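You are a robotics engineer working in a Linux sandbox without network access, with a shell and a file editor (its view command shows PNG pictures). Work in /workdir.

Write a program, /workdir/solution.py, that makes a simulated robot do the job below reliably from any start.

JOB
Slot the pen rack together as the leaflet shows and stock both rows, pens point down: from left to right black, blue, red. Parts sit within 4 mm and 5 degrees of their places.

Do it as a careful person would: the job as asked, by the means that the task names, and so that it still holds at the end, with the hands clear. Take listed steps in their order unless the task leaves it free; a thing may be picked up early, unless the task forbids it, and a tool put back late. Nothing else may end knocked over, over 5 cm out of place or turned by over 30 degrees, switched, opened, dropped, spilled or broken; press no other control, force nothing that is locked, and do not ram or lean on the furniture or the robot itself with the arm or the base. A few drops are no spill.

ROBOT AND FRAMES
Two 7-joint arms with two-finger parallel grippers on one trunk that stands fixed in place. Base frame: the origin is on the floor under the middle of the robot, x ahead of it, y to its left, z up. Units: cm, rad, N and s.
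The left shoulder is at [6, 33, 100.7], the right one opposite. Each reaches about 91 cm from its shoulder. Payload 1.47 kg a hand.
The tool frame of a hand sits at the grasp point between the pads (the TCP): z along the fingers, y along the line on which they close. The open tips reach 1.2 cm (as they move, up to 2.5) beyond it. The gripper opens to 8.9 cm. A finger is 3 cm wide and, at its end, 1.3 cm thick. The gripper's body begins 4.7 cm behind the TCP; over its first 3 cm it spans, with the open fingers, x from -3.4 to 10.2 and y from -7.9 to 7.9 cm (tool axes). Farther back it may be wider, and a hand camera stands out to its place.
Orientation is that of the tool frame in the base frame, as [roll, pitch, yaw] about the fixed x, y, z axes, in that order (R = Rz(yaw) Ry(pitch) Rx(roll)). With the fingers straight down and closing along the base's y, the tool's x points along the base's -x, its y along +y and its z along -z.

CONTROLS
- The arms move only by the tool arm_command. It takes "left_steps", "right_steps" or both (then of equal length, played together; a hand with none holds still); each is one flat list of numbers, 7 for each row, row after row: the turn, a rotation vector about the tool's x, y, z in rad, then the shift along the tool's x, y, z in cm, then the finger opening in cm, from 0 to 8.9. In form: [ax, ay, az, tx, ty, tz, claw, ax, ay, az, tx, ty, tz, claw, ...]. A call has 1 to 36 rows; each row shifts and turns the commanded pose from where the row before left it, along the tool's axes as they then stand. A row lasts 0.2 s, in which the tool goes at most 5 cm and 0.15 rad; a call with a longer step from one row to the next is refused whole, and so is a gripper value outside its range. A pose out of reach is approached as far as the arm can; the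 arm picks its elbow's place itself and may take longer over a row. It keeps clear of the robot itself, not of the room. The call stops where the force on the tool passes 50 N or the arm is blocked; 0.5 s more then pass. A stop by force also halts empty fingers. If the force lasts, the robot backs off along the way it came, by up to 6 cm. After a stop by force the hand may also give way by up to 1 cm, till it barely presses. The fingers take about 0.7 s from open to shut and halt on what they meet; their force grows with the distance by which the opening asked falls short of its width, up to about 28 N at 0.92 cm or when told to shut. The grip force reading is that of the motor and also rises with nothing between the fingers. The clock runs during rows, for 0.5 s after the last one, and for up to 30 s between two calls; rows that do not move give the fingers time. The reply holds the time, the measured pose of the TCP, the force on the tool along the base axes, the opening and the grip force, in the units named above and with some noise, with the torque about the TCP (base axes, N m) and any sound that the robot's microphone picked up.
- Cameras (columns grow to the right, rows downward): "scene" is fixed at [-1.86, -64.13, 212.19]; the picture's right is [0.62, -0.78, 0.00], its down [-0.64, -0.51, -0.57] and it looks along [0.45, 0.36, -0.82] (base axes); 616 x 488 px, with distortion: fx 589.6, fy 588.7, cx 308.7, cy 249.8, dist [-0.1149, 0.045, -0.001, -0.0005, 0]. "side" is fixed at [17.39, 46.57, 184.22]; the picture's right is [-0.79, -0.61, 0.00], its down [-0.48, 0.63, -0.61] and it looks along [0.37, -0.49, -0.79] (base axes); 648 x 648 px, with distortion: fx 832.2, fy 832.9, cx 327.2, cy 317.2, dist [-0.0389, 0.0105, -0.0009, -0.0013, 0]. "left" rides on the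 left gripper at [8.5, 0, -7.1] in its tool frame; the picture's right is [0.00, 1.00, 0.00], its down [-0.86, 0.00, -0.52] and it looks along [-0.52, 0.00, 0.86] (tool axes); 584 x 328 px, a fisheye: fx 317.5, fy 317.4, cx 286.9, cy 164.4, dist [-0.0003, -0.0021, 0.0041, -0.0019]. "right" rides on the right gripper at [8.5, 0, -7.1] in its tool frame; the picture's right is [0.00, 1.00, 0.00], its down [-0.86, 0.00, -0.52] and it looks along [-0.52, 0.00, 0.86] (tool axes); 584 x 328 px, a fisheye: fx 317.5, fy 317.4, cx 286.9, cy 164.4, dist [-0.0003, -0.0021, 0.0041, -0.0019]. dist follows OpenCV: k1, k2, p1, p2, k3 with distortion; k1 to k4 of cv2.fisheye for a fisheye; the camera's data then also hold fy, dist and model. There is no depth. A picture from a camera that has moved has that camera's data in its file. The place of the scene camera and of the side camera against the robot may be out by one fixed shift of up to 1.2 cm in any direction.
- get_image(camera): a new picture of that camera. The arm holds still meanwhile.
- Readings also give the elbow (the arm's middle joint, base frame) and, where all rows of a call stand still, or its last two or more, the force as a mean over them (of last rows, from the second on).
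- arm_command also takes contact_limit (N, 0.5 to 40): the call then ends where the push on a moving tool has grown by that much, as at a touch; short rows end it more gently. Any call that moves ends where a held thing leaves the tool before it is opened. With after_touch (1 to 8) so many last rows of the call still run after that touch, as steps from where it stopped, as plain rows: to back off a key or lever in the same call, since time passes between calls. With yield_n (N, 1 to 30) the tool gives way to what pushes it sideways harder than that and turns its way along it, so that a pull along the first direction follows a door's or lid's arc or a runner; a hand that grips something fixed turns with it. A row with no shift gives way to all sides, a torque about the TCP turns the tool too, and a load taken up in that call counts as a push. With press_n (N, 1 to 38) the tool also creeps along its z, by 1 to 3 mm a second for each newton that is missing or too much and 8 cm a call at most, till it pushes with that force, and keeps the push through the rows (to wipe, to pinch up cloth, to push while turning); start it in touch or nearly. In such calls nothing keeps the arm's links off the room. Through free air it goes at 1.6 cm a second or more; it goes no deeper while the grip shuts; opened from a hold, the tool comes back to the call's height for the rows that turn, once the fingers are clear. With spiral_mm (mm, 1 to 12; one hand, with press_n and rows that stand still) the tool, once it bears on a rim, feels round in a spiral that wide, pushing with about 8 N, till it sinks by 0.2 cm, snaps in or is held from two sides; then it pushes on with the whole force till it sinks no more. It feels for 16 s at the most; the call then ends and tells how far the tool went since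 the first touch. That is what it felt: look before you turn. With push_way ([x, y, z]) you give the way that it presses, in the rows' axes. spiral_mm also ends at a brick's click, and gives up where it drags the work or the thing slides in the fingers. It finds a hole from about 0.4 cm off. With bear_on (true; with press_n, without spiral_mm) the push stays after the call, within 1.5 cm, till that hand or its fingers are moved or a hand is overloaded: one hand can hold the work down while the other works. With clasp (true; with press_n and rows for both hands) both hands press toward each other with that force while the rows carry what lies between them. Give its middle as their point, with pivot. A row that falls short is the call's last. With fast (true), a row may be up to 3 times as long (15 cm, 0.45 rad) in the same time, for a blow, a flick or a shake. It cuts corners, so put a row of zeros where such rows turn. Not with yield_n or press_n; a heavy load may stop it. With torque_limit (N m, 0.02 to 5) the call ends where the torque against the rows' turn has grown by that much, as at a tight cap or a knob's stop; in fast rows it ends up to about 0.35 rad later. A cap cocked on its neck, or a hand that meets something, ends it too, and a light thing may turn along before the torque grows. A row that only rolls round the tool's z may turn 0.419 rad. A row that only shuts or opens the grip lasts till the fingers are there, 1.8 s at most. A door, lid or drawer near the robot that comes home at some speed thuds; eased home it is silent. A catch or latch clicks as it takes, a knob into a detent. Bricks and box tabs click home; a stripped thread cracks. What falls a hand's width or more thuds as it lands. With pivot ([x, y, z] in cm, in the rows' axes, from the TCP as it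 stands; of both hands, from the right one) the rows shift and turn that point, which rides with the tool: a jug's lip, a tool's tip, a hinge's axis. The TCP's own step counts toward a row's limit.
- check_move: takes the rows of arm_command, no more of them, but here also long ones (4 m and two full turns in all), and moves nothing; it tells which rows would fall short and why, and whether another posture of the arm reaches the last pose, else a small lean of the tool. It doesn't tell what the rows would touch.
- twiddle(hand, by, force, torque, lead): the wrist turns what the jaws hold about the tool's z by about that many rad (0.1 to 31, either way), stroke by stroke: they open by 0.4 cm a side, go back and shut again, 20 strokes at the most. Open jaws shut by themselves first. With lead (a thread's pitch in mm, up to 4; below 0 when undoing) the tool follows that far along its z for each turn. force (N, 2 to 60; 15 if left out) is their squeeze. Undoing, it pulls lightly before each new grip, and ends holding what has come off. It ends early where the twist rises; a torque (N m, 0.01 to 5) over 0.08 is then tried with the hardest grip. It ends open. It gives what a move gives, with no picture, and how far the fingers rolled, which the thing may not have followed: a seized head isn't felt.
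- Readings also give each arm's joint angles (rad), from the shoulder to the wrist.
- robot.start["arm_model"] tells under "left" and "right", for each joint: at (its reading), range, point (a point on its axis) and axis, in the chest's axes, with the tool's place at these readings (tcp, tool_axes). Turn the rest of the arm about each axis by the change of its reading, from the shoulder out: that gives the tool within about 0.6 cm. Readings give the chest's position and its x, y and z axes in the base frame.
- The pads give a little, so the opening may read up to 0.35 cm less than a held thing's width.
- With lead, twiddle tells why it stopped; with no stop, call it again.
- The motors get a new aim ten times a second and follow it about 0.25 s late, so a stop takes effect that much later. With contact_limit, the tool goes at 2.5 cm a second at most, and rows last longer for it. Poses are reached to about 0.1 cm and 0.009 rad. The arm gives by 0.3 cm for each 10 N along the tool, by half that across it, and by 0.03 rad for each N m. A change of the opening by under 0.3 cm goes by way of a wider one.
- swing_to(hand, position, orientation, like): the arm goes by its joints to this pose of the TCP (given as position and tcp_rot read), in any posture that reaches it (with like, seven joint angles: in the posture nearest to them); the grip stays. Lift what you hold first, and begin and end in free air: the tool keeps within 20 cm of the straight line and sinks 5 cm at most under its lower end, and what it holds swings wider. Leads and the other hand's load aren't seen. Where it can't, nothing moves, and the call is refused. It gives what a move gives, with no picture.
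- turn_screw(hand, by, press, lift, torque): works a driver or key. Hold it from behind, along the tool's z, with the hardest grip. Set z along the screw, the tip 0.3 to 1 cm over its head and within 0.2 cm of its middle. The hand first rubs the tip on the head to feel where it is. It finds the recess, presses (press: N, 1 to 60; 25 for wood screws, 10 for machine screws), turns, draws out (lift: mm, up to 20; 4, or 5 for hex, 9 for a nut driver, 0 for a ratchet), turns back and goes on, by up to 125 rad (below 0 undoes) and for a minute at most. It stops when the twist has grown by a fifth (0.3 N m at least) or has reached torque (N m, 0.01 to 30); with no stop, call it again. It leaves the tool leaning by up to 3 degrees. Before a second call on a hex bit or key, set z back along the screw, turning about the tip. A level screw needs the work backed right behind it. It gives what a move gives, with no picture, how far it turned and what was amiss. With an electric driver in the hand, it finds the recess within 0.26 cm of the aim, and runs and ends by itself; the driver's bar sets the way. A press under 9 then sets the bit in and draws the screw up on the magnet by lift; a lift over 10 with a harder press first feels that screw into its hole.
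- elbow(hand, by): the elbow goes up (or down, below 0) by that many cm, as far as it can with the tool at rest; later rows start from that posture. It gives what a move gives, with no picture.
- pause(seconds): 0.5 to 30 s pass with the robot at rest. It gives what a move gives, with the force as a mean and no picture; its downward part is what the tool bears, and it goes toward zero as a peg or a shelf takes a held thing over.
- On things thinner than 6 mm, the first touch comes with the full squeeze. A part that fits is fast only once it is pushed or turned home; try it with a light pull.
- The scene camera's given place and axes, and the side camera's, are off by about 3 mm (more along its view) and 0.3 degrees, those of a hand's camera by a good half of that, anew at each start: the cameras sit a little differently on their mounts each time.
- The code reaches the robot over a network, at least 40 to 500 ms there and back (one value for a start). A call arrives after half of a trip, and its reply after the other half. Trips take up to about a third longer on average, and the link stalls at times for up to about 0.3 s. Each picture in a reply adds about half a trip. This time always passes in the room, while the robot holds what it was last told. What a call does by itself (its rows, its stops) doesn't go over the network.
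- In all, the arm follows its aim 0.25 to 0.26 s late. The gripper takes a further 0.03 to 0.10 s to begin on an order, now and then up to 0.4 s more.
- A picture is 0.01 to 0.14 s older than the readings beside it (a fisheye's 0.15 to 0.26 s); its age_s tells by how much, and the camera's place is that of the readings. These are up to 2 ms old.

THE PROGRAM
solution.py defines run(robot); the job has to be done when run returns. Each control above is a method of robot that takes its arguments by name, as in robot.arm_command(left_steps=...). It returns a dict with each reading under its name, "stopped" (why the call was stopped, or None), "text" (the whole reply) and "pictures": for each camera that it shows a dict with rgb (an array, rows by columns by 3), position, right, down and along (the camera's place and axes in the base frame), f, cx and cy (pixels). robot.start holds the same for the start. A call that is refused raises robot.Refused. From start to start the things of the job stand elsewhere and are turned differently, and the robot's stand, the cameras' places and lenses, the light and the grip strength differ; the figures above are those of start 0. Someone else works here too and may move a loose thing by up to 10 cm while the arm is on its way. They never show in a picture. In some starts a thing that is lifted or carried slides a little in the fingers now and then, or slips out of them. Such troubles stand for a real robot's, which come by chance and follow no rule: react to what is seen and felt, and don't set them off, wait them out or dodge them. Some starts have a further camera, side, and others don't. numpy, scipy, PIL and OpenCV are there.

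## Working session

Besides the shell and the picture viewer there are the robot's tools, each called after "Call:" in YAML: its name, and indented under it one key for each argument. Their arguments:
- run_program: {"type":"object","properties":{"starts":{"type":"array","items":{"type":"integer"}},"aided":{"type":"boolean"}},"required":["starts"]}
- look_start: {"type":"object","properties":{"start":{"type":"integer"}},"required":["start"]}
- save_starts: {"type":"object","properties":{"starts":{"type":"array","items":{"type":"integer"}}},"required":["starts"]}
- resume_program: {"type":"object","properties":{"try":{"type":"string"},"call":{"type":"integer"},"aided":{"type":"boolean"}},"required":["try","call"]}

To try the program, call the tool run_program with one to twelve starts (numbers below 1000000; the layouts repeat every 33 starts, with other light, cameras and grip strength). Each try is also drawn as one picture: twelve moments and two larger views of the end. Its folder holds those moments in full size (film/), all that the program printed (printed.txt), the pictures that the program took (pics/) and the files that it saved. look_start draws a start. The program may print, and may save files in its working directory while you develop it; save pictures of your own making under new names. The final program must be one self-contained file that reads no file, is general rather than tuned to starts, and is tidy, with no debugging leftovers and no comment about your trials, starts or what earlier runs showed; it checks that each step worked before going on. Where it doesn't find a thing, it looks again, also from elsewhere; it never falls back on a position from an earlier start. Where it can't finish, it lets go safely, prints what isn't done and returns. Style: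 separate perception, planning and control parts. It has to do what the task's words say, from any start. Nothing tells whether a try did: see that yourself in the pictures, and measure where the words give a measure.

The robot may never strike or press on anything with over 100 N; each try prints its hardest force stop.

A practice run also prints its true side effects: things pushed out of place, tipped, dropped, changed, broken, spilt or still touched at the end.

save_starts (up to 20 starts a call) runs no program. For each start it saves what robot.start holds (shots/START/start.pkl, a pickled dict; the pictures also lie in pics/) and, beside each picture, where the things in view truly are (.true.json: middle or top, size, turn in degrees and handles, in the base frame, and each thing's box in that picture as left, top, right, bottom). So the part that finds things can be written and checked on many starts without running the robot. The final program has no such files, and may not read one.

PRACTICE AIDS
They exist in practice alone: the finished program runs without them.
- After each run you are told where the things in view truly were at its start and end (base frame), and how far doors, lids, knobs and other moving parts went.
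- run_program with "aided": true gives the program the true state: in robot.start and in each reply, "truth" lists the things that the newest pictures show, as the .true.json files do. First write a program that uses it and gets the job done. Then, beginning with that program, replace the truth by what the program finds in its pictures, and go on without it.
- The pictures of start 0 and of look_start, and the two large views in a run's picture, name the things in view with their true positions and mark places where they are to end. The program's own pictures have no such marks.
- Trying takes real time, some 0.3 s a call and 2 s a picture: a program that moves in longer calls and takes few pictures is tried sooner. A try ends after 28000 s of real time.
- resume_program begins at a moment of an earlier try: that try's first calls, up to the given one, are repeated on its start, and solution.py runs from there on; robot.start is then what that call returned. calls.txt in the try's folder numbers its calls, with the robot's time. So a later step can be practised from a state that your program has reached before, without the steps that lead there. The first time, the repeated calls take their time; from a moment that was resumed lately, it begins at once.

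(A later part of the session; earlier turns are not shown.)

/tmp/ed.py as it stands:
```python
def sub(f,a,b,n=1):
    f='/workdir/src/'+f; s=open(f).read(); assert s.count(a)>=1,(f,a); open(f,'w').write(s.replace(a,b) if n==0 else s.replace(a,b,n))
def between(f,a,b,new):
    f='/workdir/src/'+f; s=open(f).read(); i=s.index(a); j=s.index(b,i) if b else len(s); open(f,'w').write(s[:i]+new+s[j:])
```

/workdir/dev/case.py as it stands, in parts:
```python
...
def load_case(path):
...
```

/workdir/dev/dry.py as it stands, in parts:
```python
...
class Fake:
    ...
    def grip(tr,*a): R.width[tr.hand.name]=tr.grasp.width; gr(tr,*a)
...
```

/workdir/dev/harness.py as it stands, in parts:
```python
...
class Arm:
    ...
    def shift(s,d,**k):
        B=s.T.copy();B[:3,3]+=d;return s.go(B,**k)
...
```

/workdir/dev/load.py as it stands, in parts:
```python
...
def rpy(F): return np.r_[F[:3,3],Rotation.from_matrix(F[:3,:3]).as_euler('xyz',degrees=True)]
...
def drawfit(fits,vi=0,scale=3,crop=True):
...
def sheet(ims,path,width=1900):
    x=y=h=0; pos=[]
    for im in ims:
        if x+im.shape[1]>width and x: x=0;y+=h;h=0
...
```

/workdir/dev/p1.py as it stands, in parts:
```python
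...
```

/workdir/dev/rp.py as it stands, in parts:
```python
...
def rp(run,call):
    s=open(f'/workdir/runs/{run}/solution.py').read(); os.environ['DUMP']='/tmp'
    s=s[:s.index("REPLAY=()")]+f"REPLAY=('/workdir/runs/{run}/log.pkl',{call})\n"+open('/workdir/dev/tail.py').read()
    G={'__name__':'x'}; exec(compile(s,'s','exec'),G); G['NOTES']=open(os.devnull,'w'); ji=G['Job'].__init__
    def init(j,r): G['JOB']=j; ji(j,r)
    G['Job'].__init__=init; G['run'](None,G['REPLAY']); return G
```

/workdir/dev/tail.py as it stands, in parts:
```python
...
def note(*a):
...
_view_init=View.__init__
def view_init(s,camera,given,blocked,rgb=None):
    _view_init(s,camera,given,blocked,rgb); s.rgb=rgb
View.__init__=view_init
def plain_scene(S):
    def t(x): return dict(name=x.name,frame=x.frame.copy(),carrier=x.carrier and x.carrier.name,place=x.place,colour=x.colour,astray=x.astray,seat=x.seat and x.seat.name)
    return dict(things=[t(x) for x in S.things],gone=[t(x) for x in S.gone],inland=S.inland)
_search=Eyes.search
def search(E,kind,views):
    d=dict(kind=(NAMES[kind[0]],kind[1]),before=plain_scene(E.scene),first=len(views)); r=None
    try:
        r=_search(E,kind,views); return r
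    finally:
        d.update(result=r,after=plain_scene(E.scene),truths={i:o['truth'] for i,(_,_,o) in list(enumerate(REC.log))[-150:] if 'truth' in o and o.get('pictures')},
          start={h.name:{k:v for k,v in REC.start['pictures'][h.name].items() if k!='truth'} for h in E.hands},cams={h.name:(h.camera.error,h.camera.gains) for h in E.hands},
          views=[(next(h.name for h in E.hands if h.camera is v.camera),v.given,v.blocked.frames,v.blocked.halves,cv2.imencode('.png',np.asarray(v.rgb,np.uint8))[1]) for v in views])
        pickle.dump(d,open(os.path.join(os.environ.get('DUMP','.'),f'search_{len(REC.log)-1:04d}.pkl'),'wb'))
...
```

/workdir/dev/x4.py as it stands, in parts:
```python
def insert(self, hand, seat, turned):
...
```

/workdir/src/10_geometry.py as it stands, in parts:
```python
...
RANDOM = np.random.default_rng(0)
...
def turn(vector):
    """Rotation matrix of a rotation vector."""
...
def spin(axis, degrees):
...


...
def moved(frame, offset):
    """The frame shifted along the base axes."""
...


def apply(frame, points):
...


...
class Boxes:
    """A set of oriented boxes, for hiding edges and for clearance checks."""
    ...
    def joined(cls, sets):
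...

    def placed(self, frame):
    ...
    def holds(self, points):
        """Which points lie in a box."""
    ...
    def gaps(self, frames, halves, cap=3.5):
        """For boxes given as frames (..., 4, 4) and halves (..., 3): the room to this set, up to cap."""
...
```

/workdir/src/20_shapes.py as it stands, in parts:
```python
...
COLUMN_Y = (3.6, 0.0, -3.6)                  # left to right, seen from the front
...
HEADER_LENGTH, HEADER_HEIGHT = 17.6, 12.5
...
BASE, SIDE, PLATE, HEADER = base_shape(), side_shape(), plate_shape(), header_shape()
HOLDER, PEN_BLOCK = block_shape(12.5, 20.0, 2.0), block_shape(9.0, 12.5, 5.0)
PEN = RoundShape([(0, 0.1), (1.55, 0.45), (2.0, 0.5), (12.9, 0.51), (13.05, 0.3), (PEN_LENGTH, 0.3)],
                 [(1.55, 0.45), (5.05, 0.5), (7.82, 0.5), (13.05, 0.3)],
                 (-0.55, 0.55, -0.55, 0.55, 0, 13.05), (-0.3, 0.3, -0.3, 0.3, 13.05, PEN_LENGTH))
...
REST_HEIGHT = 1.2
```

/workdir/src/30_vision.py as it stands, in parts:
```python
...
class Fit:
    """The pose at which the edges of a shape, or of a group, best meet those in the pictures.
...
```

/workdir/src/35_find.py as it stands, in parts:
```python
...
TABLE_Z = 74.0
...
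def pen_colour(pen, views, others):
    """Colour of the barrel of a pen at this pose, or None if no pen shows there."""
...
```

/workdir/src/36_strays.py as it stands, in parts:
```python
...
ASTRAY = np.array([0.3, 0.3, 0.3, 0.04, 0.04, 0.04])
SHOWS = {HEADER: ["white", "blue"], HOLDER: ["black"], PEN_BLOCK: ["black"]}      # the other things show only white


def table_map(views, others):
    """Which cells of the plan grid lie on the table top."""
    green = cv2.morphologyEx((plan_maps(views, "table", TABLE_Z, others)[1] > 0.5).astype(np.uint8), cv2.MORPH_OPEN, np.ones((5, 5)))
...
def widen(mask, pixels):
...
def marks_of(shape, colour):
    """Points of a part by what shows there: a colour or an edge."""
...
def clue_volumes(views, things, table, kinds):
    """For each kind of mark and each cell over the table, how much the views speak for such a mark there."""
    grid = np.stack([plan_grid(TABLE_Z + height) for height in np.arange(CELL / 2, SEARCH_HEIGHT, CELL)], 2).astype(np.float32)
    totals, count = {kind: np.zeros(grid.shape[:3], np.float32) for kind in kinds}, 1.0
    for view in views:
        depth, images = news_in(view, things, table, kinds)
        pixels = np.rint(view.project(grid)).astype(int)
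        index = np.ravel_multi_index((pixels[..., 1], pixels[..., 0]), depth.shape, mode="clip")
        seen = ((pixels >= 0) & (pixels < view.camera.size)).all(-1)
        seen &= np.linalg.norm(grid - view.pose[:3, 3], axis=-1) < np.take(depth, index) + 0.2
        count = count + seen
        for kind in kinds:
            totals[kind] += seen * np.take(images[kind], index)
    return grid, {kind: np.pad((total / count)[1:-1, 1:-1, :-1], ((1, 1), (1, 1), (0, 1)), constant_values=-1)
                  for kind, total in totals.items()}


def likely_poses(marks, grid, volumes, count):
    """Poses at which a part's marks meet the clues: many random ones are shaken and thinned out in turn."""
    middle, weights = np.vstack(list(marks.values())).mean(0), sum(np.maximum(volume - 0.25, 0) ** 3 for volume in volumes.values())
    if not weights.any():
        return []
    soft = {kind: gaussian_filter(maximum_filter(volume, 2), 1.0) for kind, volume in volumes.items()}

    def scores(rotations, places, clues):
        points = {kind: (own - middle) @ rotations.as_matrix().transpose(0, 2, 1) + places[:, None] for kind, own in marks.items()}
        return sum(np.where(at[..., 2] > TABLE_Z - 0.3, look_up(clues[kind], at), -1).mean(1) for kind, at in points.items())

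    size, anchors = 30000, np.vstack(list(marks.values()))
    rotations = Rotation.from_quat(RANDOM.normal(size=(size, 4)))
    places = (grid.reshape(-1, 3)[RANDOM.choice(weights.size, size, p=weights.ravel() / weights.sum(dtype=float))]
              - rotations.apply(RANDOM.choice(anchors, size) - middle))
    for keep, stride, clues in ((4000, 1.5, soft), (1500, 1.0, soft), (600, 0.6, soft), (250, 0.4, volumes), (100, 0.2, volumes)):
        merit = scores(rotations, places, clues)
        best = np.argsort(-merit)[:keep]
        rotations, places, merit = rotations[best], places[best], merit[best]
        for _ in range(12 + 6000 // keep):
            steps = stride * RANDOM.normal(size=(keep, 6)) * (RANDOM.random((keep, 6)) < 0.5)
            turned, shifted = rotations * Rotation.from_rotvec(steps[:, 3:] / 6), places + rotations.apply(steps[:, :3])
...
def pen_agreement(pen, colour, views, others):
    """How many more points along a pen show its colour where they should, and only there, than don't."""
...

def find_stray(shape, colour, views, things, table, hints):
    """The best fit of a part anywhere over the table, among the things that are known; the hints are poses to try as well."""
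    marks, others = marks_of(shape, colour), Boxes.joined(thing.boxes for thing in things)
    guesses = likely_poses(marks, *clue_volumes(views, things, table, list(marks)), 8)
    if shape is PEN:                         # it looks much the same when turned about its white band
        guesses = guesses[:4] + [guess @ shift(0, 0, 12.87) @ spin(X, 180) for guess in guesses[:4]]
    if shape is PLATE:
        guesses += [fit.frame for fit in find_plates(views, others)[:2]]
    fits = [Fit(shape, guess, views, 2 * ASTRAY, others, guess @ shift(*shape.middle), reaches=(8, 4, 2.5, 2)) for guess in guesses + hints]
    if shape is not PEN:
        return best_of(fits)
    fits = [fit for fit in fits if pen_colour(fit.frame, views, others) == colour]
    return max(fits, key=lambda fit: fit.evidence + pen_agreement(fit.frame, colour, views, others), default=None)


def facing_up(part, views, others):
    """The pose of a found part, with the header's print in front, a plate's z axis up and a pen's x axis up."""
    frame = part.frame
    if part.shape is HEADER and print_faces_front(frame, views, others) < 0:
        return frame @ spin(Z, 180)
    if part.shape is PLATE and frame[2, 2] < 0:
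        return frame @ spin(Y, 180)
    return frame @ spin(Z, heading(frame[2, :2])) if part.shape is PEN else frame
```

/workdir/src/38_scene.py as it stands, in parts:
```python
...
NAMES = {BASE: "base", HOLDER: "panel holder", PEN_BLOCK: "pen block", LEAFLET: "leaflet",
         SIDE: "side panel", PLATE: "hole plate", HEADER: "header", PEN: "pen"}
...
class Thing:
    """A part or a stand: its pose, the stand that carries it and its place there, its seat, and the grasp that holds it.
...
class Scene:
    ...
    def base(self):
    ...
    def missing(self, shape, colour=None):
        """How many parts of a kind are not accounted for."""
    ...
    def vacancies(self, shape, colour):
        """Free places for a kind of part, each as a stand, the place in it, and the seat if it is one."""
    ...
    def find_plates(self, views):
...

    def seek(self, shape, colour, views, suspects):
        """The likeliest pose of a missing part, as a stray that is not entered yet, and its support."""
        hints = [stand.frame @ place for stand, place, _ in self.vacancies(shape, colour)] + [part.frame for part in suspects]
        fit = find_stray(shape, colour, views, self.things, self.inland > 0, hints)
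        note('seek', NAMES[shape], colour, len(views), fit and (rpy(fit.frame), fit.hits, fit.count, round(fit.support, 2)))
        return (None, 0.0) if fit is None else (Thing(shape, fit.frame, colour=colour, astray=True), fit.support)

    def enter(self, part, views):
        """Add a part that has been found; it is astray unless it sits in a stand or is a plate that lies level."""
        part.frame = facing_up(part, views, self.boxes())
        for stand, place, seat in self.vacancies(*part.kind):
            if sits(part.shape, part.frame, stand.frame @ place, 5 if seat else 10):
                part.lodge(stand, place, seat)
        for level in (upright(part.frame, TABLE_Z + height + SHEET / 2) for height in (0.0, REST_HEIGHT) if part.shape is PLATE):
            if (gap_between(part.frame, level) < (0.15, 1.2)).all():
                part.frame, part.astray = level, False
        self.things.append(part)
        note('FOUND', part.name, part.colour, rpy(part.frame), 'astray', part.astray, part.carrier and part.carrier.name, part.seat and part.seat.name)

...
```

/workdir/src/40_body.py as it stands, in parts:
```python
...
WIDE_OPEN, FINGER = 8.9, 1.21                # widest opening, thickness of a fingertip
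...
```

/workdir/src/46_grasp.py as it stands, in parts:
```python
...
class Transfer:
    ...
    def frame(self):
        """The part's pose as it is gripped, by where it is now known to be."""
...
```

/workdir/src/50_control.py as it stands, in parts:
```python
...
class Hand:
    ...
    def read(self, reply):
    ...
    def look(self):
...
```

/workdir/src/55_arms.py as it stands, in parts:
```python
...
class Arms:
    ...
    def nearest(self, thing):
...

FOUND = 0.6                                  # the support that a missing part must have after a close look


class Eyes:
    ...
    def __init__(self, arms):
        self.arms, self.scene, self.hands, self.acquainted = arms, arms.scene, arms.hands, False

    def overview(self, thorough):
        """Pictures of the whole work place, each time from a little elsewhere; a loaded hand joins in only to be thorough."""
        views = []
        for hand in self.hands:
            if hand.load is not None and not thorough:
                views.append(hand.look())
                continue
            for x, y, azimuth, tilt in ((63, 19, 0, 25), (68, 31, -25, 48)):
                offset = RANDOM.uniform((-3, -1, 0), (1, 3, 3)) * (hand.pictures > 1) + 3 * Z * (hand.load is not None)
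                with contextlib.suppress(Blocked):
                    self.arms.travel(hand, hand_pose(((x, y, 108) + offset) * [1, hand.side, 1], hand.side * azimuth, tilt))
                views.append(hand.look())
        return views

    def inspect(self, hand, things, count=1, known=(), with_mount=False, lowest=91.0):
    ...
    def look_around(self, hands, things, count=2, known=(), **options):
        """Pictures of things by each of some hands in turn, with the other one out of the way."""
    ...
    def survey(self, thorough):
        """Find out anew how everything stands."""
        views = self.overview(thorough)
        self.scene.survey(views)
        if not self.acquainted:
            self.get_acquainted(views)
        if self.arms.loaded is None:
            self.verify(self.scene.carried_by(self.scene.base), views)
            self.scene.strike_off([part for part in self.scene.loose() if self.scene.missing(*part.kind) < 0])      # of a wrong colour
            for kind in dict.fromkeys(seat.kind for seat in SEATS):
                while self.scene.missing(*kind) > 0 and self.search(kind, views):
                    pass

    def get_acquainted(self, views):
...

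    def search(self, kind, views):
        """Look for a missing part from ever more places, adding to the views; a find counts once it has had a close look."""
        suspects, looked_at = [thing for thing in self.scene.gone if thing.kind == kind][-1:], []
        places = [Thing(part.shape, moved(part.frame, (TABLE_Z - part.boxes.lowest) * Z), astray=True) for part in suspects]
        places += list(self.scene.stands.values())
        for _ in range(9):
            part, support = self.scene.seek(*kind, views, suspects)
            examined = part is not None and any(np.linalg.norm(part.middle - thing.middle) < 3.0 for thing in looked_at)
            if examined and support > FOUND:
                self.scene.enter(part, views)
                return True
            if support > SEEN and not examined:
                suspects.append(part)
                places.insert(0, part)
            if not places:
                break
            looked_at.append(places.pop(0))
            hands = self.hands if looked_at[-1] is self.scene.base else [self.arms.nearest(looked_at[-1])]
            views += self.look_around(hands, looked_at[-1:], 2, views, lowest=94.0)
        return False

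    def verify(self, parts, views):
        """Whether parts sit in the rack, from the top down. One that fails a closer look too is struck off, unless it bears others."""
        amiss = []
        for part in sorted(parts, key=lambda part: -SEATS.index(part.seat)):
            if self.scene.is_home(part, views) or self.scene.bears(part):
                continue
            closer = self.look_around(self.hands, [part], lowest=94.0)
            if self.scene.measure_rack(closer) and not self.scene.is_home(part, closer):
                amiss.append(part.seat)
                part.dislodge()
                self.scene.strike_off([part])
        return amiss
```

View /workdir/v/a.png

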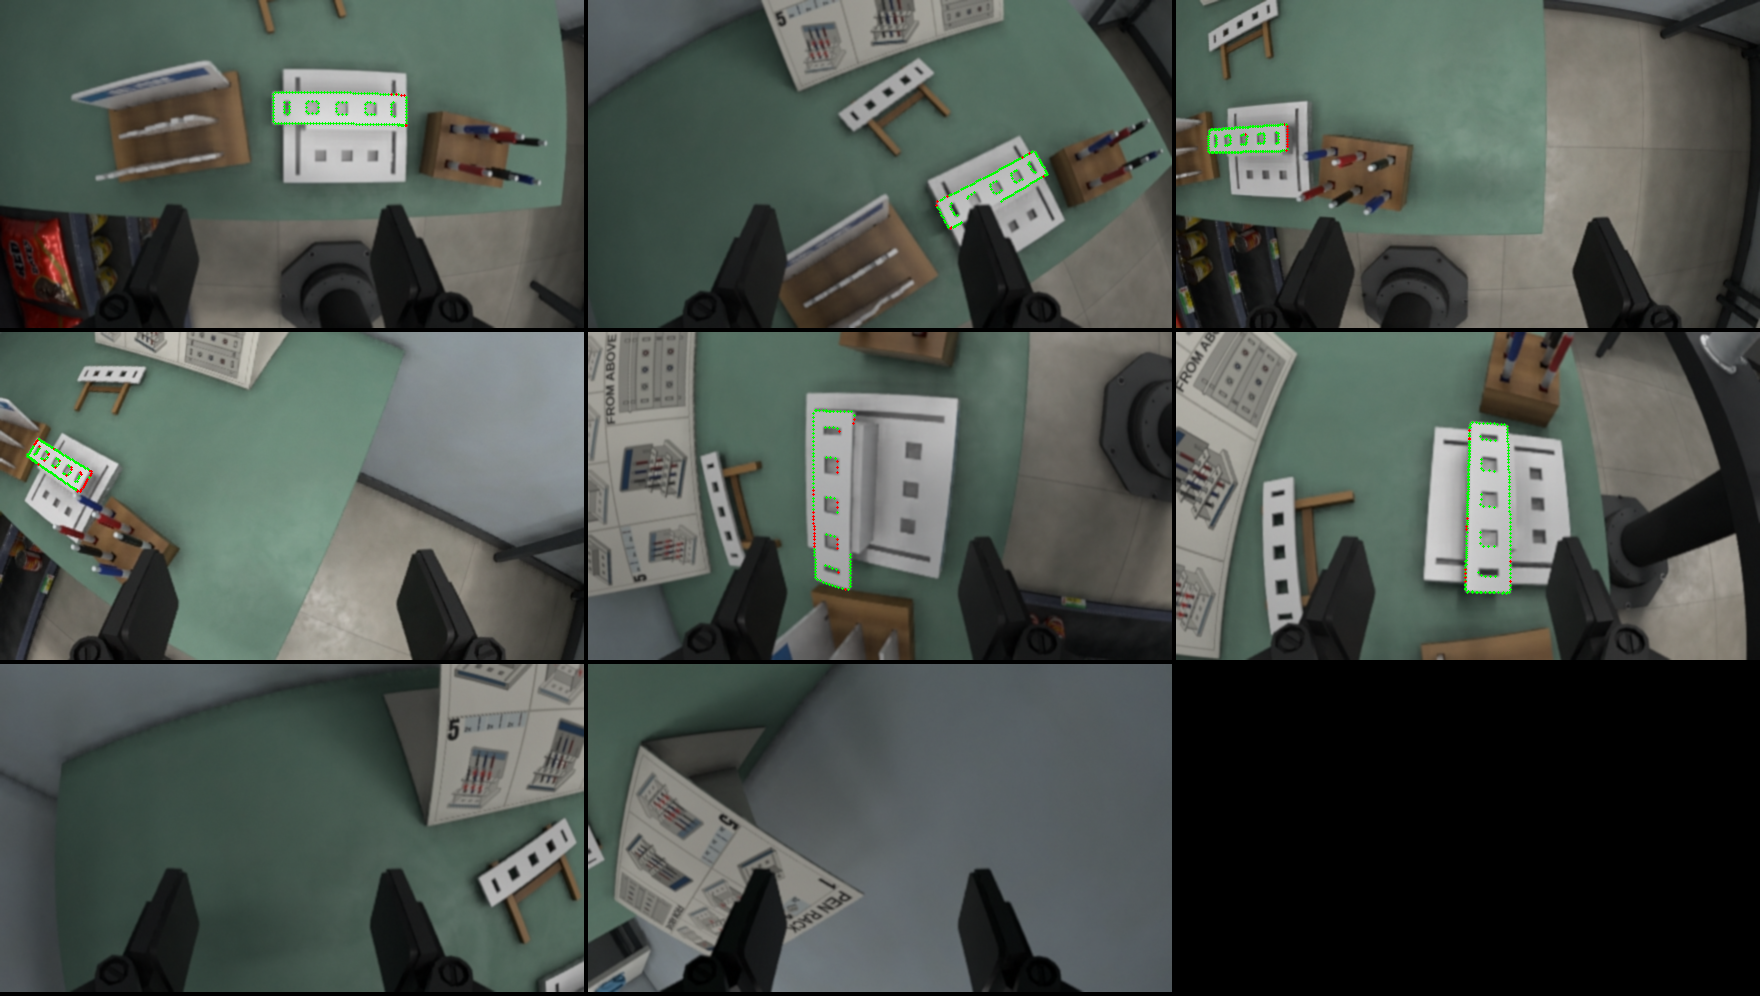

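```bash
cd /workdir; cp -r src /tmp/src_bak_8; cat > /tmp/e.py <<'E'
exec(open('/tmp/ed.py').read())
sub('36_strays.py','''SHOWS = {HEADER: ["white", "blue"], HOLDER: ["black"], PEN_BLOCK: ["black"]}      # the other things show only white
''','''SHOWS = {HEADER: ["white", "blue"], HOLDER: ["black"], PEN_BLOCK: ["black"]}      # the other things show only white
LYING = {SIDE: spin(X, 90), PLATE: np.eye(4), HEADER: spin(Y, 90), PEN: spin(Y, 90)}
LOOKALIKES = {SIDE: [spin(Z, 180)], PLATE: [shift(0, y) for y in COLUMN_Y if y], HEADER: [shift(0, 0, HEADER_HEIGHT) @ spin(X, 180)],
              PEN: [shift(0, 0, 12.87) @ spin(X, 180)]}                           # motions that leave much of a part's outline in place
''')
sub('36_strays.py','''    return grid, {kind: np.pad((total / count)[1:-1, 1:-1, :-1], ((1, 1), (1, 1), (0, 1)), constant_values=-1)
                  for kind, total in totals.items()}
''','''    over = np.pad(np.repeat(widen(table, 8)[1:-1, 1:-1, None] > 0, grid.shape[2] - 1, 2), ((1, 1), (1, 1), (0, 1)))
    return grid, {kind: np.where(over, total / count, -1) for kind, total in totals.items()}
''')
between('36_strays.py','def likely_poses','    soft = {','''def likely_poses(marks, attitudes, origin, grid, volumes, count):
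    """Poses at which a part's marks meet the clues: many random ones are shaken and thinned out in turn.

    Half of them start from the given attitudes, turned about the upright, and more of them start near the origin.
    """
    middle, weights = np.vstack(list(marks.values())).mean(0), sum(np.maximum(volume - 0.25, 0) ** 3 for volume in volumes.values())
    weights = weights / (12 + np.linalg.norm((grid - origin)[..., :2], axis=-1)) ** 2
    if not weights.any():
        return []
''')
sub('36_strays.py','''    rotations = Rotation.from_quat(RANDOM.normal(size=(size, 4)))
    places = (grid''','''    usual = (Rotation.from_rotvec(np.outer(RANDOM.uniform(0, 2 * math.pi, size // 2), Z))
             * Rotation.from_matrix(RANDOM.choice(attitudes, size // 2)[:, :3, :3]))
    rotations = Rotation.concatenate([usual, Rotation.from_quat(RANDOM.normal(size=(size // 2, 4)))])
    places = (grid''')
between('36_strays.py','def find_stray','def facing_up','''def let_fall(shape, frame, others):
    """The pose at which a part stops if it falls straight down."""
    falls = np.array([moved(frame, -drop * Z) for drop in np.arange(0, max(0.1, shape.boxes.placed(frame).lowest - TABLE_Z), 0.1)])
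    rooms = others.gaps(falls[:, None] @ shape.boxes.frames, shape.boxes.halves).min(1)
    return falls[np.cumprod(rooms > min(rooms[0], 0) - 0.05).sum() - 1]


def could_rest(shape, frame, points, others):
    """Whether a part with these points in it could be at a pose: borne by something, and not for the most part inside it."""
    boxes = shape.boxes.placed(frame)
    borne = boxes.lowest < TABLE_Z + REST_HEIGHT + 0.6 or others.gaps(boxes.frames, boxes.halves).min() < 0.6
    return borne and boxes.lowest > TABLE_Z - 0.6 and others.holds(apply(frame, points)).mean() < 0.5


def find_stray(shape, colour, views, things, table, last, hints):
    """The best fit of a part anywhere over the table, among the things that are known, or None.

    It was last known to be at one pose, and the hints are further poses to try.
    """
    marks, others = marks_of(shape, colour), Boxes.joined(thing.boxes for thing in things)
    attitudes = [last, LYING[shape], spin(X, 180) @ LYING[shape]]
    guesses = likely_poses(marks, attitudes, apply(last, shape.middle), *clue_volumes(views, things, table, list(marks)), 8)
    if shape is PLATE:
        guesses += [fit.frame for fit in find_plates(views, others)[:2]]

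    def best_fits(frames):
        fits = [Fit(shape, frame, views, 2 * ASTRAY, others, frame @ shift(*shape.middle), reaches=(8, 4, 2.5, 2)) for frame in frames]
        fits = [fit for fit in fits if could_rest(shape, fit.frame, marks[colour or "white"], others)
                and colour in (None, colour and pen_colour(fit.frame, views, others))]
        return sorted(fits, key=lambda fit: -fit.evidence - (pen_agreement(fit.frame, colour, views, others) if colour else 0))

    leading = best_fits(guesses + hints + [let_fall(shape, last, others)])[:2]
    return next(iter(best_fits([fit.frame @ motion for fit in leading for motion in [np.eye(4)] + LOOKALIKES[shape]])), None)


''')
between('38_scene.py','    def seek(','    def enter','''    def last_known(self, shape, colour):
        """Where a missing part was last known to be; one that has never been seen is taken to belong over the base."""
        return next((thing.frame for thing in reversed(self.gone) if thing.kind == (shape, colour)), moved(self.base.frame, 10 * Z))

    def seek(self, shape, colour, views, suspects):
        """The likeliest pose of a missing part, as a stray that is not entered yet, and its support."""
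        hints = [stand.frame @ place for stand, place, _ in self.vacancies(shape, colour)] + [part.frame for part in suspects]
        fit = find_stray(shape, colour, views, self.things, self.inland > 0, self.last_known(shape, colour), hints)
        note('seek', NAMES[shape], colour, len(views), fit and (rpy(fit.frame), fit.hits, fit.count, round(fit.support, 2)))
        return (None, 0.0) if fit is None else (Thing(shape, fit.frame, colour=colour, astray=True), fit.support)

''')
E
python3 /tmp/e.py; cat > dev/s1.py <<'E'
exec(open('/workdir/dev/case.py').read())
def one(p):
    S,V,kind,d=load_case(p); out=[f'{p[9:]} {d["kind"]} {d["result"]} '+str([rpy(t["frame"]@shift(*kind[0].middle)) for t in d["after"]["things"][-1:] if d["result"]])]
    for n in sorted({4,min(len(V),d['first']+2)}):
        t=time.time(); W=V[:4]+V[4:n][-6:]; part,sup=S.seek(*kind,W,[])
        out.append(f'    {n} {part and rpy(part.frame@shift(*kind[0].middle))} {sup:.2f} {time.time()-t:.0f}s')
    return '\n'.join(out)
if __name__=='__main__':
    import multiprocessing as mp
    ps=[p for a in sys.argv[1:] for p in sorted(glob.glob('/workdir/'+a))]
    with mp.get_context('fork').Pool(2) as P:
        for r in P.imap(one,ps): print(r,flush=True)
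E
OMP_NUM_THREADS=1 python3 dev/s1.py 'cases/*/search*' 'runs/025_start30/search_01[34]*' 'runs/025_start41/search_0515*' 'runs/025_start4[278]/search*'
```

```text
cases/024_start0/search_0094.pkl ('side panel', None) True [array([ 61.65,  15.04,  76.25,  90.84,  -0.13, 108.74])]
    4 [ 61.66  15.03  76.25  90.15   0.41 108.72] 0.97 7s
    6 [ 61.65  15.04  76.25  90.84  -0.13 108.74] 0.94 8s
cases/024_start2/search_0090.pkl ('header', None) True [array([75.14, 23.57, 80.81,  0.32,  6.76, -2.37])]
    4 [75.25 23.58 80.68  0.61  6.11 -2.26] 0.78 7s
    6 [75.14 23.56 80.79  0.23  6.74 -2.36] 0.80 8s
cases/024_start3/search_0094.pkl ('side panel', None) True [array([61.43, 13.01, 79.98, 30.16, -0.06, 82.9 ])]
    4 [61.45 13.   79.97 30.28 -0.13 82.75] 0.83 7s
    6 [61.43 13.01 79.98 30.16 -0.06 82.9 ] 0.82 9s
cases/024_start3/search_0187.pkl ('side panel', None) True [array([ 77.37,  -0.78,  76.  ,  90.27,   0.1 , 177.67])]
    4 [ 77.35  -0.73  76.05  91.8   -0.04 177.36] 0.89 7s
    6 [ 77.37  -0.77  76.    90.28   0.12 177.67] 0.92 9s
cases/024_start3/search_0194.pkl ('hole plate', None) True [array([75.32, -6.92, 75.45,  0.  ,  0.  ,  7.14])]
    4 [75.3  -6.91 75.59 -0.08  1.77  7.16] 0.96 15s
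    8 [81.81 -6.42 75.5  -0.16  0.55  6.47] 0.93 19s
cases/024_start3/search_0200.pkl ('hole plate', None) True [array([81.81, -6.43, 75.45,  0.  ,  0.  ,  6.48])]
    4 [81.81 -6.42 75.52 -0.53  0.5   6.57] 0.93 14s
    10 [81.81 -6.43 75.5  -0.12  0.58  6.48] 0.90 23s
cases/024_start4/search_0091.pkl ('pen', 'blue') True [array([ 61.42, -25.28,  74.48,  -0.  , -88.84, 164.7 ])]
    4 [ 61.44 -25.31  74.42 -82.67  76.37 -97.88] 0.70 4s
    6 [  61.41  -25.28   74.49  -86.99   68.13 -102.48] 0.72 5s
cases/024_start4/search_0128.pkl ('pen', 'blue') True [array([ 61.39, -25.3 ,  74.53,  -0.  , -89.67, 165.59])]
    4 [ 61.46 -25.29  74.59  -5.3  -87.91 170.82] 0.71 4s
    6 [ 61.39 -25.3   74.53  24.7  -89.63 140.89] 0.69 6s
cases/024_start4/search_0166.pkl ('pen', 'blue') True [array([ 62.07, -22.92,  74.51,   0.  , -89.89, 164.35])]
    4 [ 62.11 -22.94  74.3   91.35   3.11  74.35] 0.59 4s
    6 [ 62.07 -22.91  74.51  89.6  -36.16  74.73] 0.62 5s
cases/024_start4/search_0206.pkl ('pen', 'blue') True [array([ 62.22, -22.54,  74.42, 180.  , -88.71, -14.59])]
    4 [ 61.71 -22.54  74.39 -81.06 -81.11  63.96] 0.46 5s
    6 [ 62.2  -22.64  74.5   26.98 -89.58 136.75] 0.67 5s
cases/024_start5/search_0132.pkl ('hole plate', None) False []
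    4 [68.12 13.48 79.72 -0.14 -0.14  0.05] 0.92 13s
    6 [68.08 13.45 79.68  0.16  3.96  0.04] 0.91 14s
runs/025_start30/search_0138.pkl ('side panel', None) False []
    4 [61.93 -3.49 79.19 13.34 -2.18  7.22] 0.53 5s
    6 [62.02 -4.54 79.22  0.49 -0.32 -0.38] 0.37 8s
runs/025_start30/search_0146.pkl ('hole plate', None) True [array([  80.65,    2.38,   75.42,    0.23,   -2.63, -176.59])]
    4 [80.42  2.48 75.38  0.61 -1.9   3.73] 0.68 12s
    18 [80.48  2.44 75.45 -0.07 -0.25  3.84] 0.60 22s
runs/025_start41/search_0515.pkl ('pen', 'red') False []
    4 None 0.00 4s
    6 None 0.00 6s
runs/025_start42/search_0133.pkl ('side panel', None) True [array([ 59.55,  38.71,  79.05,   0.2 ,   0.19, -83.54])]
    4 [ 59.45  38.83  78.91   0.1    0.41 -83.25] 0.69 5s
    6 [ 59.55  38.71  79.05   0.2    0.19 -83.54] 0.76 7s
runs/025_start47/search_0097.pkl ('side panel', None) True [array([54.43, 23.19, 78.97, -0.22,  0.  , 90.26])]
    4 [ 53.5   21.8   78.03  -9.31  -0.52 -83.85] 0.82 6s
    6 [ 53.5   21.8   78.03  -9.31  -0.52 -83.85] 0.82 7s
runs/025_start47/search_0180.pkl ('side panel', None) True [array([ 58.87,  21.26,  79.05,   0.01,  -0.11, -89.79])]
    4 [ 58.71  21.11  80.11  -3.36  -5.42 -88.28] 0.66 6s
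    6 [ 58.87  21.26  79.05   0.01  -0.11 -89.79] 0.81 9s
runs/025_start48/search_0090.pkl ('side panel', None) True [array([ 57.34,  23.29,  78.99,  -0.15,  -0.16, 117.02])]
    4 [ 57.25  23.29  78.93   0.39   1.34 117.4 ] 0.82 5s
    6 [ 57.34  23.29  78.99  -0.17  -0.17 117.01] 0.70 8s
```

```bash
cd /workdir; cat > /tmp/t.py <<'E'
exec(open('/workdir/dev/case.py').read())
S,V,kind,d=load_case('/workdir/runs/025_start47/search_0097.pkl')
print(len(V),[v.name for v in V])
T=d['after']['things'][-1]['frame']
for n in (4,6,8):
    part,sup=S.seek(*kind,V[:n],[]); print(n,rpy(part.frame),sup)
    f=Fit(SIDE,part.frame,V[:n],ASTRAY,S.boxes(),reaches=(2,)); g=Fit(SIDE,T,V[:n],ASTRAY,S.boxes(),reaches=(3,2)); print('  ',f.hits,f.count,g.hits,g.count,rpy(g.frame))
    if n==4: F=part.frame
f=Fit(SIDE,F,V,ASTRAY*.01,S.boxes(),reaches=(2,))
sheet([drawfit([f],i,scale=1,crop=False) for i in range(8)],'/workdir/v/a.png',1800)
E
OMP_NUM_THREADS=1 python3 /tmp/t.py; grep -n -A12 "TROUBLE" runs/025_start47/notes.txt | head -50 | cut -c1-200
```

```text
8 ['left', 'left', 'right', 'right', 'left', 'left', 'left', 'left']
4 [ 52.68  22.69  73.62  -9.31  -0.52 -83.85] 0.8238993710691824
   125 148 81 101 [54.21 22.18 74.38  0.53  0.04 90.29]
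6 [ 52.68  22.69  73.62  -9.31  -0.52 -83.85] 0.8238993710691824
   125 148 81 101 [54.21 22.18 74.38  0.53  0.04 90.29]
8 [54.45 22.17 74.52 -0.22  0.01 90.26] 0.8506666666666667
   318 370 317 370 [54.45 22.17 74.52 -0.22  0.01 90.26]
87:[69 148s] TROUBLE the side panel has left the left hand
88-[71 153s] l arm_c {'contact_limit': 8.0} [54.35 22.82 93.54] F [-0.3  0.9 -0.5] gap 0.39 
89-[73 157s] trim [-0.04  0.11  0.01] [-0.19 -0.5  -0.2 ]
90-[73 157s] l travel 1 [ 61.21  21.25 110.43 179.79 -25.5   -0.11] q [-0.11 -0.04  0.35  1.85 -0.11  0.9   0.28]
91-[76 160s] trim [ 0.08 -0.02  0.01] [-0.13  0.05 -0.08]
92-[76 160s] l travel 1 [ 66.57  30.95 108.32 179.79 -48.01 -24.92] q [-0.13 -0.02  0.11  2.04  0.81  0.47 -1.07]
93-[79 162s] trim [-0.06  0.06  0.09] [ 0.03 -0.1   0.19]
94-[79 162s] r travel 1 [  59.95  -19.09  109.42 -179.97  -25.1     0.17] q [-0.1  -0.06  0.38  1.89 -0.12  0.89  0.34]
95-[82 165s] trim [ 0.   -0.07  0.1 ] [ 0.13 -0.14 -0.07]
96-[82 165s] r travel 1 [  67.03  -32.54  110.55 -179.91  -48.19   24.87] q [-0.14 -0.02  0.07  1.98  0.78  0.54 -1.05]
97-[83 165s] measure base [60.94  1.89 74.1  -0.08 -0.05  0.11] d [-0.03 -0.06  0.09  0.03  0.03 -0.07] 1092 1176 0.92
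98-[83 165s] measure panel holder [58.75 22.25 74.   -0.01  0.    0.37] d [-0.09 -0.08  0.01 -0.01  0.01  0.09] 622 828 0.75
99-[83 165s] measure pen block [ 67.6  -19.85  74.02   0.01  -0.02  34.75] d [ 0.   -0.09 -0.01 -0.01  0.   -0.11] 1143 1509 0.75
--
204:[158 307s] TROUBLE the side panel has left the left hand
205-[160 312s] l arm_c {'contact_limit': 8.0} [58.88 19.12 95.63] F [ 0.1 -0.6 -0.1] gap 0.4 
206-[162 316s] trim [ 0.02  0.1  -0.05] [-0.34 -0.1  -0.16]
207-[162 316s] l travel 1 [ 63.37  21.69 110.01 179.62 -25.1    0.  ] q [ 0.12  0.03  0.1   1.78 -0.12  0.91  0.27]
208-[165 319s] trim [-0.13  0.01 -0.  ] [0.15 0.17 0.37]
209-[165 319s] l travel 1 [  68.37   30.68  109.56 -179.91  -47.78  -24.69] q [ 0.    0.03 -0.02  1.96  0.75  0.49 -1.  ]
210-[168 322s] trim [-0.07  0.04 -0.07] [ 0.03 -0.1   0.01]
211-[168 322s] r travel 1 [  60.69  -21.45  109.59 -179.97  -25.1     0.  ] q [-0.19 -0.06  0.42  1.89 -0.1   0.88  0.28]
212-[171 324s] trim [ 0.09 -0.06  0.04] [0.15 0.18 0.05]
213-[171 324s] r travel 1 [  67.6   -30.6   108.94 -179.68  -47.9    24.81] q [-0.21  0.01  0.2   1.99  0.78  0.48 -1.03]
214-[172 324s] measure base [60.91  1.89 74.04 -0.09 -0.03  0.23] d [-0.05 -0.12  0.01 -0.02 -0.   -0.01] 1251 1478 0.84
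215-[172 324s] measure panel holder [58.73 22.25 74.   -0.03 -0.    0.45] d [-0.13 -0.06  0.03 -0.01  0.    0.19] 405 463 0.87
216-[172 324s] measure pen block [ 67.6  -19.86  74.03   0.01  -0.01  34.69] d [ 0.   -0.01  0.   -0.    0.   -0.07] 1097 1475 0.74
--
639:[430 753s] TROUBLE the blue pen of the back row does not go in
640-[431 761s] r arm_c {'contact_limit': 8.0} [61.75  1.59 95.35] F [-0.5 -0.3 -0.6] gap 1.05 
641-[433 765s] trim [ 0.1  -0.09  0.07] [-0.08  0.02 -0.33]
642-[433 765s] l travel 1 [ 61.48  19.68 110.37 179.91 -24.98  -0.29] q [-0.07 -0.01  0.34  1.81 -0.13  0.92  0.33]
643-[436 768s] trim [-0.07 -0.07  0.  ] [0.17 0.03 0.17]
644-[436 768s] l travel 1 [  67.9    30.32  110.91 -179.79  -47.9   -24.98] q [-0.15  0.01  0.13  1.95  0.72  0.51 -0.96]
645-[438 768s] measure base [61.    1.82 74.02  0.    0.01  0.14] d [ 0.05 -0.13  0.02  0.01  0.01  0.03] 1347 1763 0.76
646-[438 768s] measure panel holder [58.78 22.26 73.99  0.06 -0.06  0.28] d [-0.07  0.02 -0.01  0.05 -0.03 -0.03] 209 260 0.79
647-[438 768s] measure pen block [ 67.58 -19.85  74.02  -0.02  -0.02  35.25] d [ 0.04 -0.19  0.03 -0.02 -0.02  0.05] 672 973 0.69
648-[440 772s] trim [0.01 0.06 0.1 ] [0.21 0.   0.11]
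649-[440 772s] l travel 1 [  41.01   42.06  111.1  -179.79    0.      0.11] q [-0.39 -0.39  0.1   2.    0.04  1.52 -0.29]
650-[442 774s] trim [-0.19 -0.13  0.09] [ 0.54 -1.24  0.38]
651-[442 774s] r travel 2 [  61.72    1.65   97.97 -179.28  -35.01    0.11] q [ 0.28  0.34  0.4   1.78 -0.79  0.67  1.16]
```

View /workdir/v/a.png

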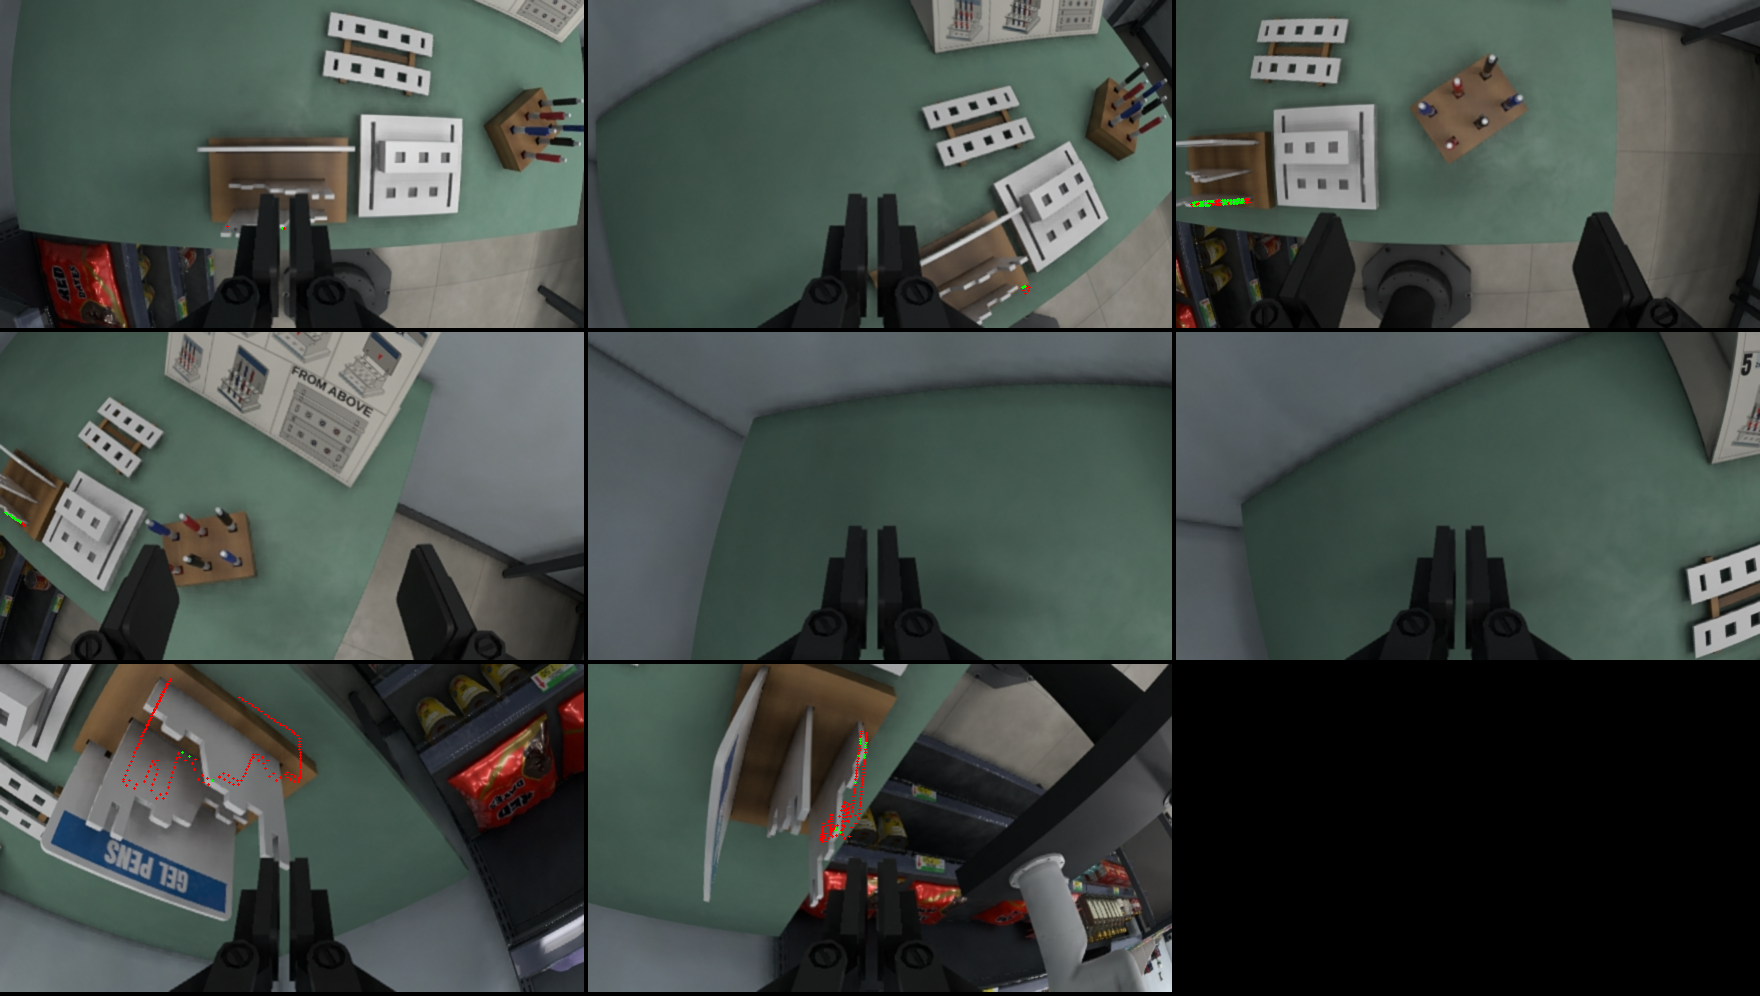

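```bash
cd /workdir; cat > /tmp/e.py <<'E'
exec(open('/tmp/ed.py').read())
sub('55_arms.py','''FOUND = 0.6                                  # the support that a missing part must have after a close look
''','''SUSPECT, FOUND = 0.35, 0.55                  # the support that a missing part must have before a close look, and after it
MOST_SEARCHES = 3                            # in vain, for one kind of part
''')
sub('55_arms.py','''        self.arms, self.scene, self.hands, self.acquainted = arms, arms.scene, arms.hands, False
''','''        self.arms, self.scene, self.hands = arms, arms.scene, arms.hands
        self.acquainted, self.sought_in_vain = False, []
''')
sub('55_arms.py','''hand.side * azimuth, tilt))
                views.append''','''hand.side * azimuth, tilt))
                    if hand.load is None and hand.opening < WIDE_OPEN:
                        hand.grip(WIDE_OPEN)
                views.append''')
sub('55_arms.py','''                while self.scene.missing(*kind) > 0 and self.search(kind, views):
                    pass
''','''                while self.scene.missing(*kind) > 0 and self.sought_in_vain.count(kind) < MOST_SEARCHES:
                    if not self.search(kind, views):
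                        self.sought_in_vain.append(kind)
                        break
''')
between('55_arms.py','    def search(self, kind','    def verify','''    def search(self, kind, overview):
        """Look for a missing part from ever more places; a find counts once it has had a close look."""
        fallen = let_fall(kind[0], self.scene.last_known(*kind), self.scene.boxes())
        places, looked_at, close = [Thing(kind[0], fallen, astray=True), *self.scene.stands.values()], [], []
        for _ in range(9):
            views = overview + close[-6:]
            part, support = self.scene.seek(*kind, views, [thing for thing in looked_at[-2:] if thing.astray])
            distances = [np.linalg.norm(part.middle - thing.middle) for thing in looked_at if part is not None and thing.astray]
            if support > FOUND and min(distances[-2:], default=np.inf) < 3.0:
                self.scene.enter(part, views)
                return True
            if support > FOUND or (support > SUSPECT and min(distances, default=np.inf) > 1.0):
                places.insert(0, part)
            if not places:
                break
            looked_at.append(places.pop(0))
            hands = self.hands if looked_at[-1] is self.scene.base else [self.arms.nearest(looked_at[-1])]
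            close += self.look_around(hands, looked_at[-1:], 2, views, lowest=94.0)
        return False

''')
E
python3 /tmp/e.py; grep -n "self.views" src/*; python3 - <<'E'
s=open('/workdir/dev/tail.py').read()
s=s.replace("""    d=dict(kind=(NAMES[kind[0]],kind[1]),before=plain_scene(E.scene),first=len(views)); r=None
    try:
        r=_search(E,kind,views); return r
    finally:
""","""    d=dict(kind=(NAMES[kind[0]],kind[1]),before=plain_scene(E.scene),first=len(views)); r=None; n0=len(ALLVIEWS)
    try:
        r=_search(E,kind,views); return r
    finally:
        views=list(views)+ALLVIEWS[n0:]
""")
s=s.replace("    _view_init(s,camera,given,blocked,rgb); s.rgb=rgb\n","    _view_init(s,camera,given,blocked,rgb); s.rgb=rgb\n    if rgb is not None: ALLVIEWS.append(s)\nALLVIEWS=[]\n")
open('/workdir/dev/tail.py','w').write(s)
E
cat dev/dry.py | head -80
```

```text
src/38_scene.py:71:        self.views = []                      # the latest pictures of the whole work place
src/38_scene.py:146:        bare, grid = plan_maps(self.views, "table", TABLE_Z, self.boxes())[1] > 0.3, plan_grid(TABLE_Z + SHEET / 2)
src/38_scene.py:197:        self.views, self.inland = views, CELL * distance_transform_edt(table) * ~covered.reshape(table.shape)
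"""Offline dry run of the whole job with an ideal robot and ideal sight: dry.py [layouts]"""
_n=__name__; __name__='x'
exec(open('/workdir/dev/p1.py').read())
import traceback,copy
START=pickle.load(open('/workdir/runs/013_start1/log.pkl','rb'))[0][2]
class Fake:
    Refused=type('Refused',(Exception,),{})
    def __init__(s): s.start=START; s.T={h:toolof(START,h) for h in SH}; s.gap={h:8.9 for h in SH}; s.t=0; s.width={}; s.pics=0; s.calls=0
    def reply(s):
        o={'stopped':None,'text':''}; s.calls+=1
        for h,T in s.T.items():
            P=Posture(SH[h],T[None]); e=(3*P.frames[0,2,:3,3]-SH[h])/2
            o.update({h+'_position':T[:3,3],h+'_tcp_rot':Rotation.from_matrix(T[:3,:3]).as_euler('xyz'),h+'_finger_gap':s.gap[h],h+'_contact_force':np.zeros(3),h+'_joint angles':np.zeros(7),h+'_elbow':e})
        return o
    def arm_command(s,**k):
        for h in SH:
            for r in np.reshape(k.get(h+'_steps',[]),(-1,7)):
                assert np.linalg.norm(r[:3])<=.15 and np.linalg.norm(r[3:6])<=5
                s.T[h]=s.T[h]@pose(turn(r[:3]),r[3:6]); s.gap[h]=r[6] or s.width[h]; s.t+=max(.2,np.linalg.norm(r[3:6])/2.5*('contact_limit' in k))
        s.t+=.8; return s.reply()
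    def swing_to(s,hand,position,orientation,like): s.T[hand]=pose(Rotation.from_euler('xyz',orientation).as_matrix(),position); s.t+=3; return s.reply()
    def check_move(s,**k): return {'text':''}
    def pause(s,**k): return s.reply()
    def get_image(s,camera):
        C=s.T[camera]@CAMERA; s.pics+=1
        return {'pictures':{camera:dict(START['pictures'][camera],position=C[:3,3],right=C[:3,0],down=C[:3,1],along=C[:3,2])}}
LOG=[]
def note(*a):
    if a[0]=='pick': LOG.append(f'{a[1][:2]}:{a[2][0]}{a[3]:.1f}'+'*'*(not a[6]))
    if a[0]=='HANDOVER': LOG.append('>')
    if a[0]=='TROUBLE': LOG.append('TROUBLE '+str(a[1])[:50]+' @'+' '.join(f.name for f in traceback.extract_tb(a[1].__traceback__)[2:]))
    if a[0]=='laid': LOG.append(str(a[1][[0,1,5]].round()))
    if globals().get('DEBUG'): _print(*a)
_print=print
def setup(n):
    R=Fake(); J=Job(R); S=scene_of(n,J.scene); LOG.clear()
    for h in J.arms.hands: h.camera_offset=0
    S.measure=lambda *a,**k:True; S.measure_rack=lambda *a:True; S.survey=lambda *a,**k:None; J.eyes.acquainted=True; S.furniture=furniture(*S.base.frame[:2,3]); globals()['pen_colour']=lambda *a:None; globals()['PATIENCE']=3
    rest=S.loose(PLATE)[0].frame.copy(); rest[:3,3]=np.mean([p.frame[:3,3] for p in S.loose(PLATE)],0); rest[2,3]=74
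    g=plan_grid(74.2); table=(g[...,0]>S.base.frame[0,3]-13.5)&(g[...,1]>S.base.frame[1,3]-43)&(g[...,1]<58); S.inland=CELL*distance_transform_edt(table)
    def maps(views,colour,height,others):
        F=np.array([shift(*p) for p in g.reshape(-1,3)])
        return None,(Boxes.joined([others,Boxes([rest],[(5.6,5.7,1)])]).gaps(F,np.zeros(3),1.0).reshape(g.shape[:2])>.5)&table
    globals()['plan_maps']=maps
    def home(part,v): part.frame=part.expected; return True
    S.is_home=home; J.eyes.search=lambda *a:False
    gr=J.handling.grip
    def grip(tr,*a): R.width[tr.hand.name]=tr.grasp.width; gr(tr,*a)
    J.handling.grip=grip; globals()['print']=lambda *a,**k:LOG.append(a[0]) if a[0].startswith('Not') else None
    return R,J,S
def dry(n):
    R,J,S=setup(n); t=time.process_time(); r='ok'
    try: J.work()
    except Exception as e: r=repr(e)+' '+' '.join(f'{f.name}:{f.lineno}' for f in traceback.extract_tb(e.__traceback__)[2:])
    return f'{n:2d} {r} sim {R.t:.0f} cpu {time.process_time()-t:.0f} pics {R.pics} calls {R.calls} '+' '.join(LOG)
if _n=='__main__':
    import multiprocessing as mp; dry.__module__='__main__'; N=[int(a) for a in sys.argv[1:]] or range(33); DEBUG=False
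    with mp.get_context('fork').Pool(2) as P:
        for s in P.imap(dry,N): _print(s,flush=True)
```

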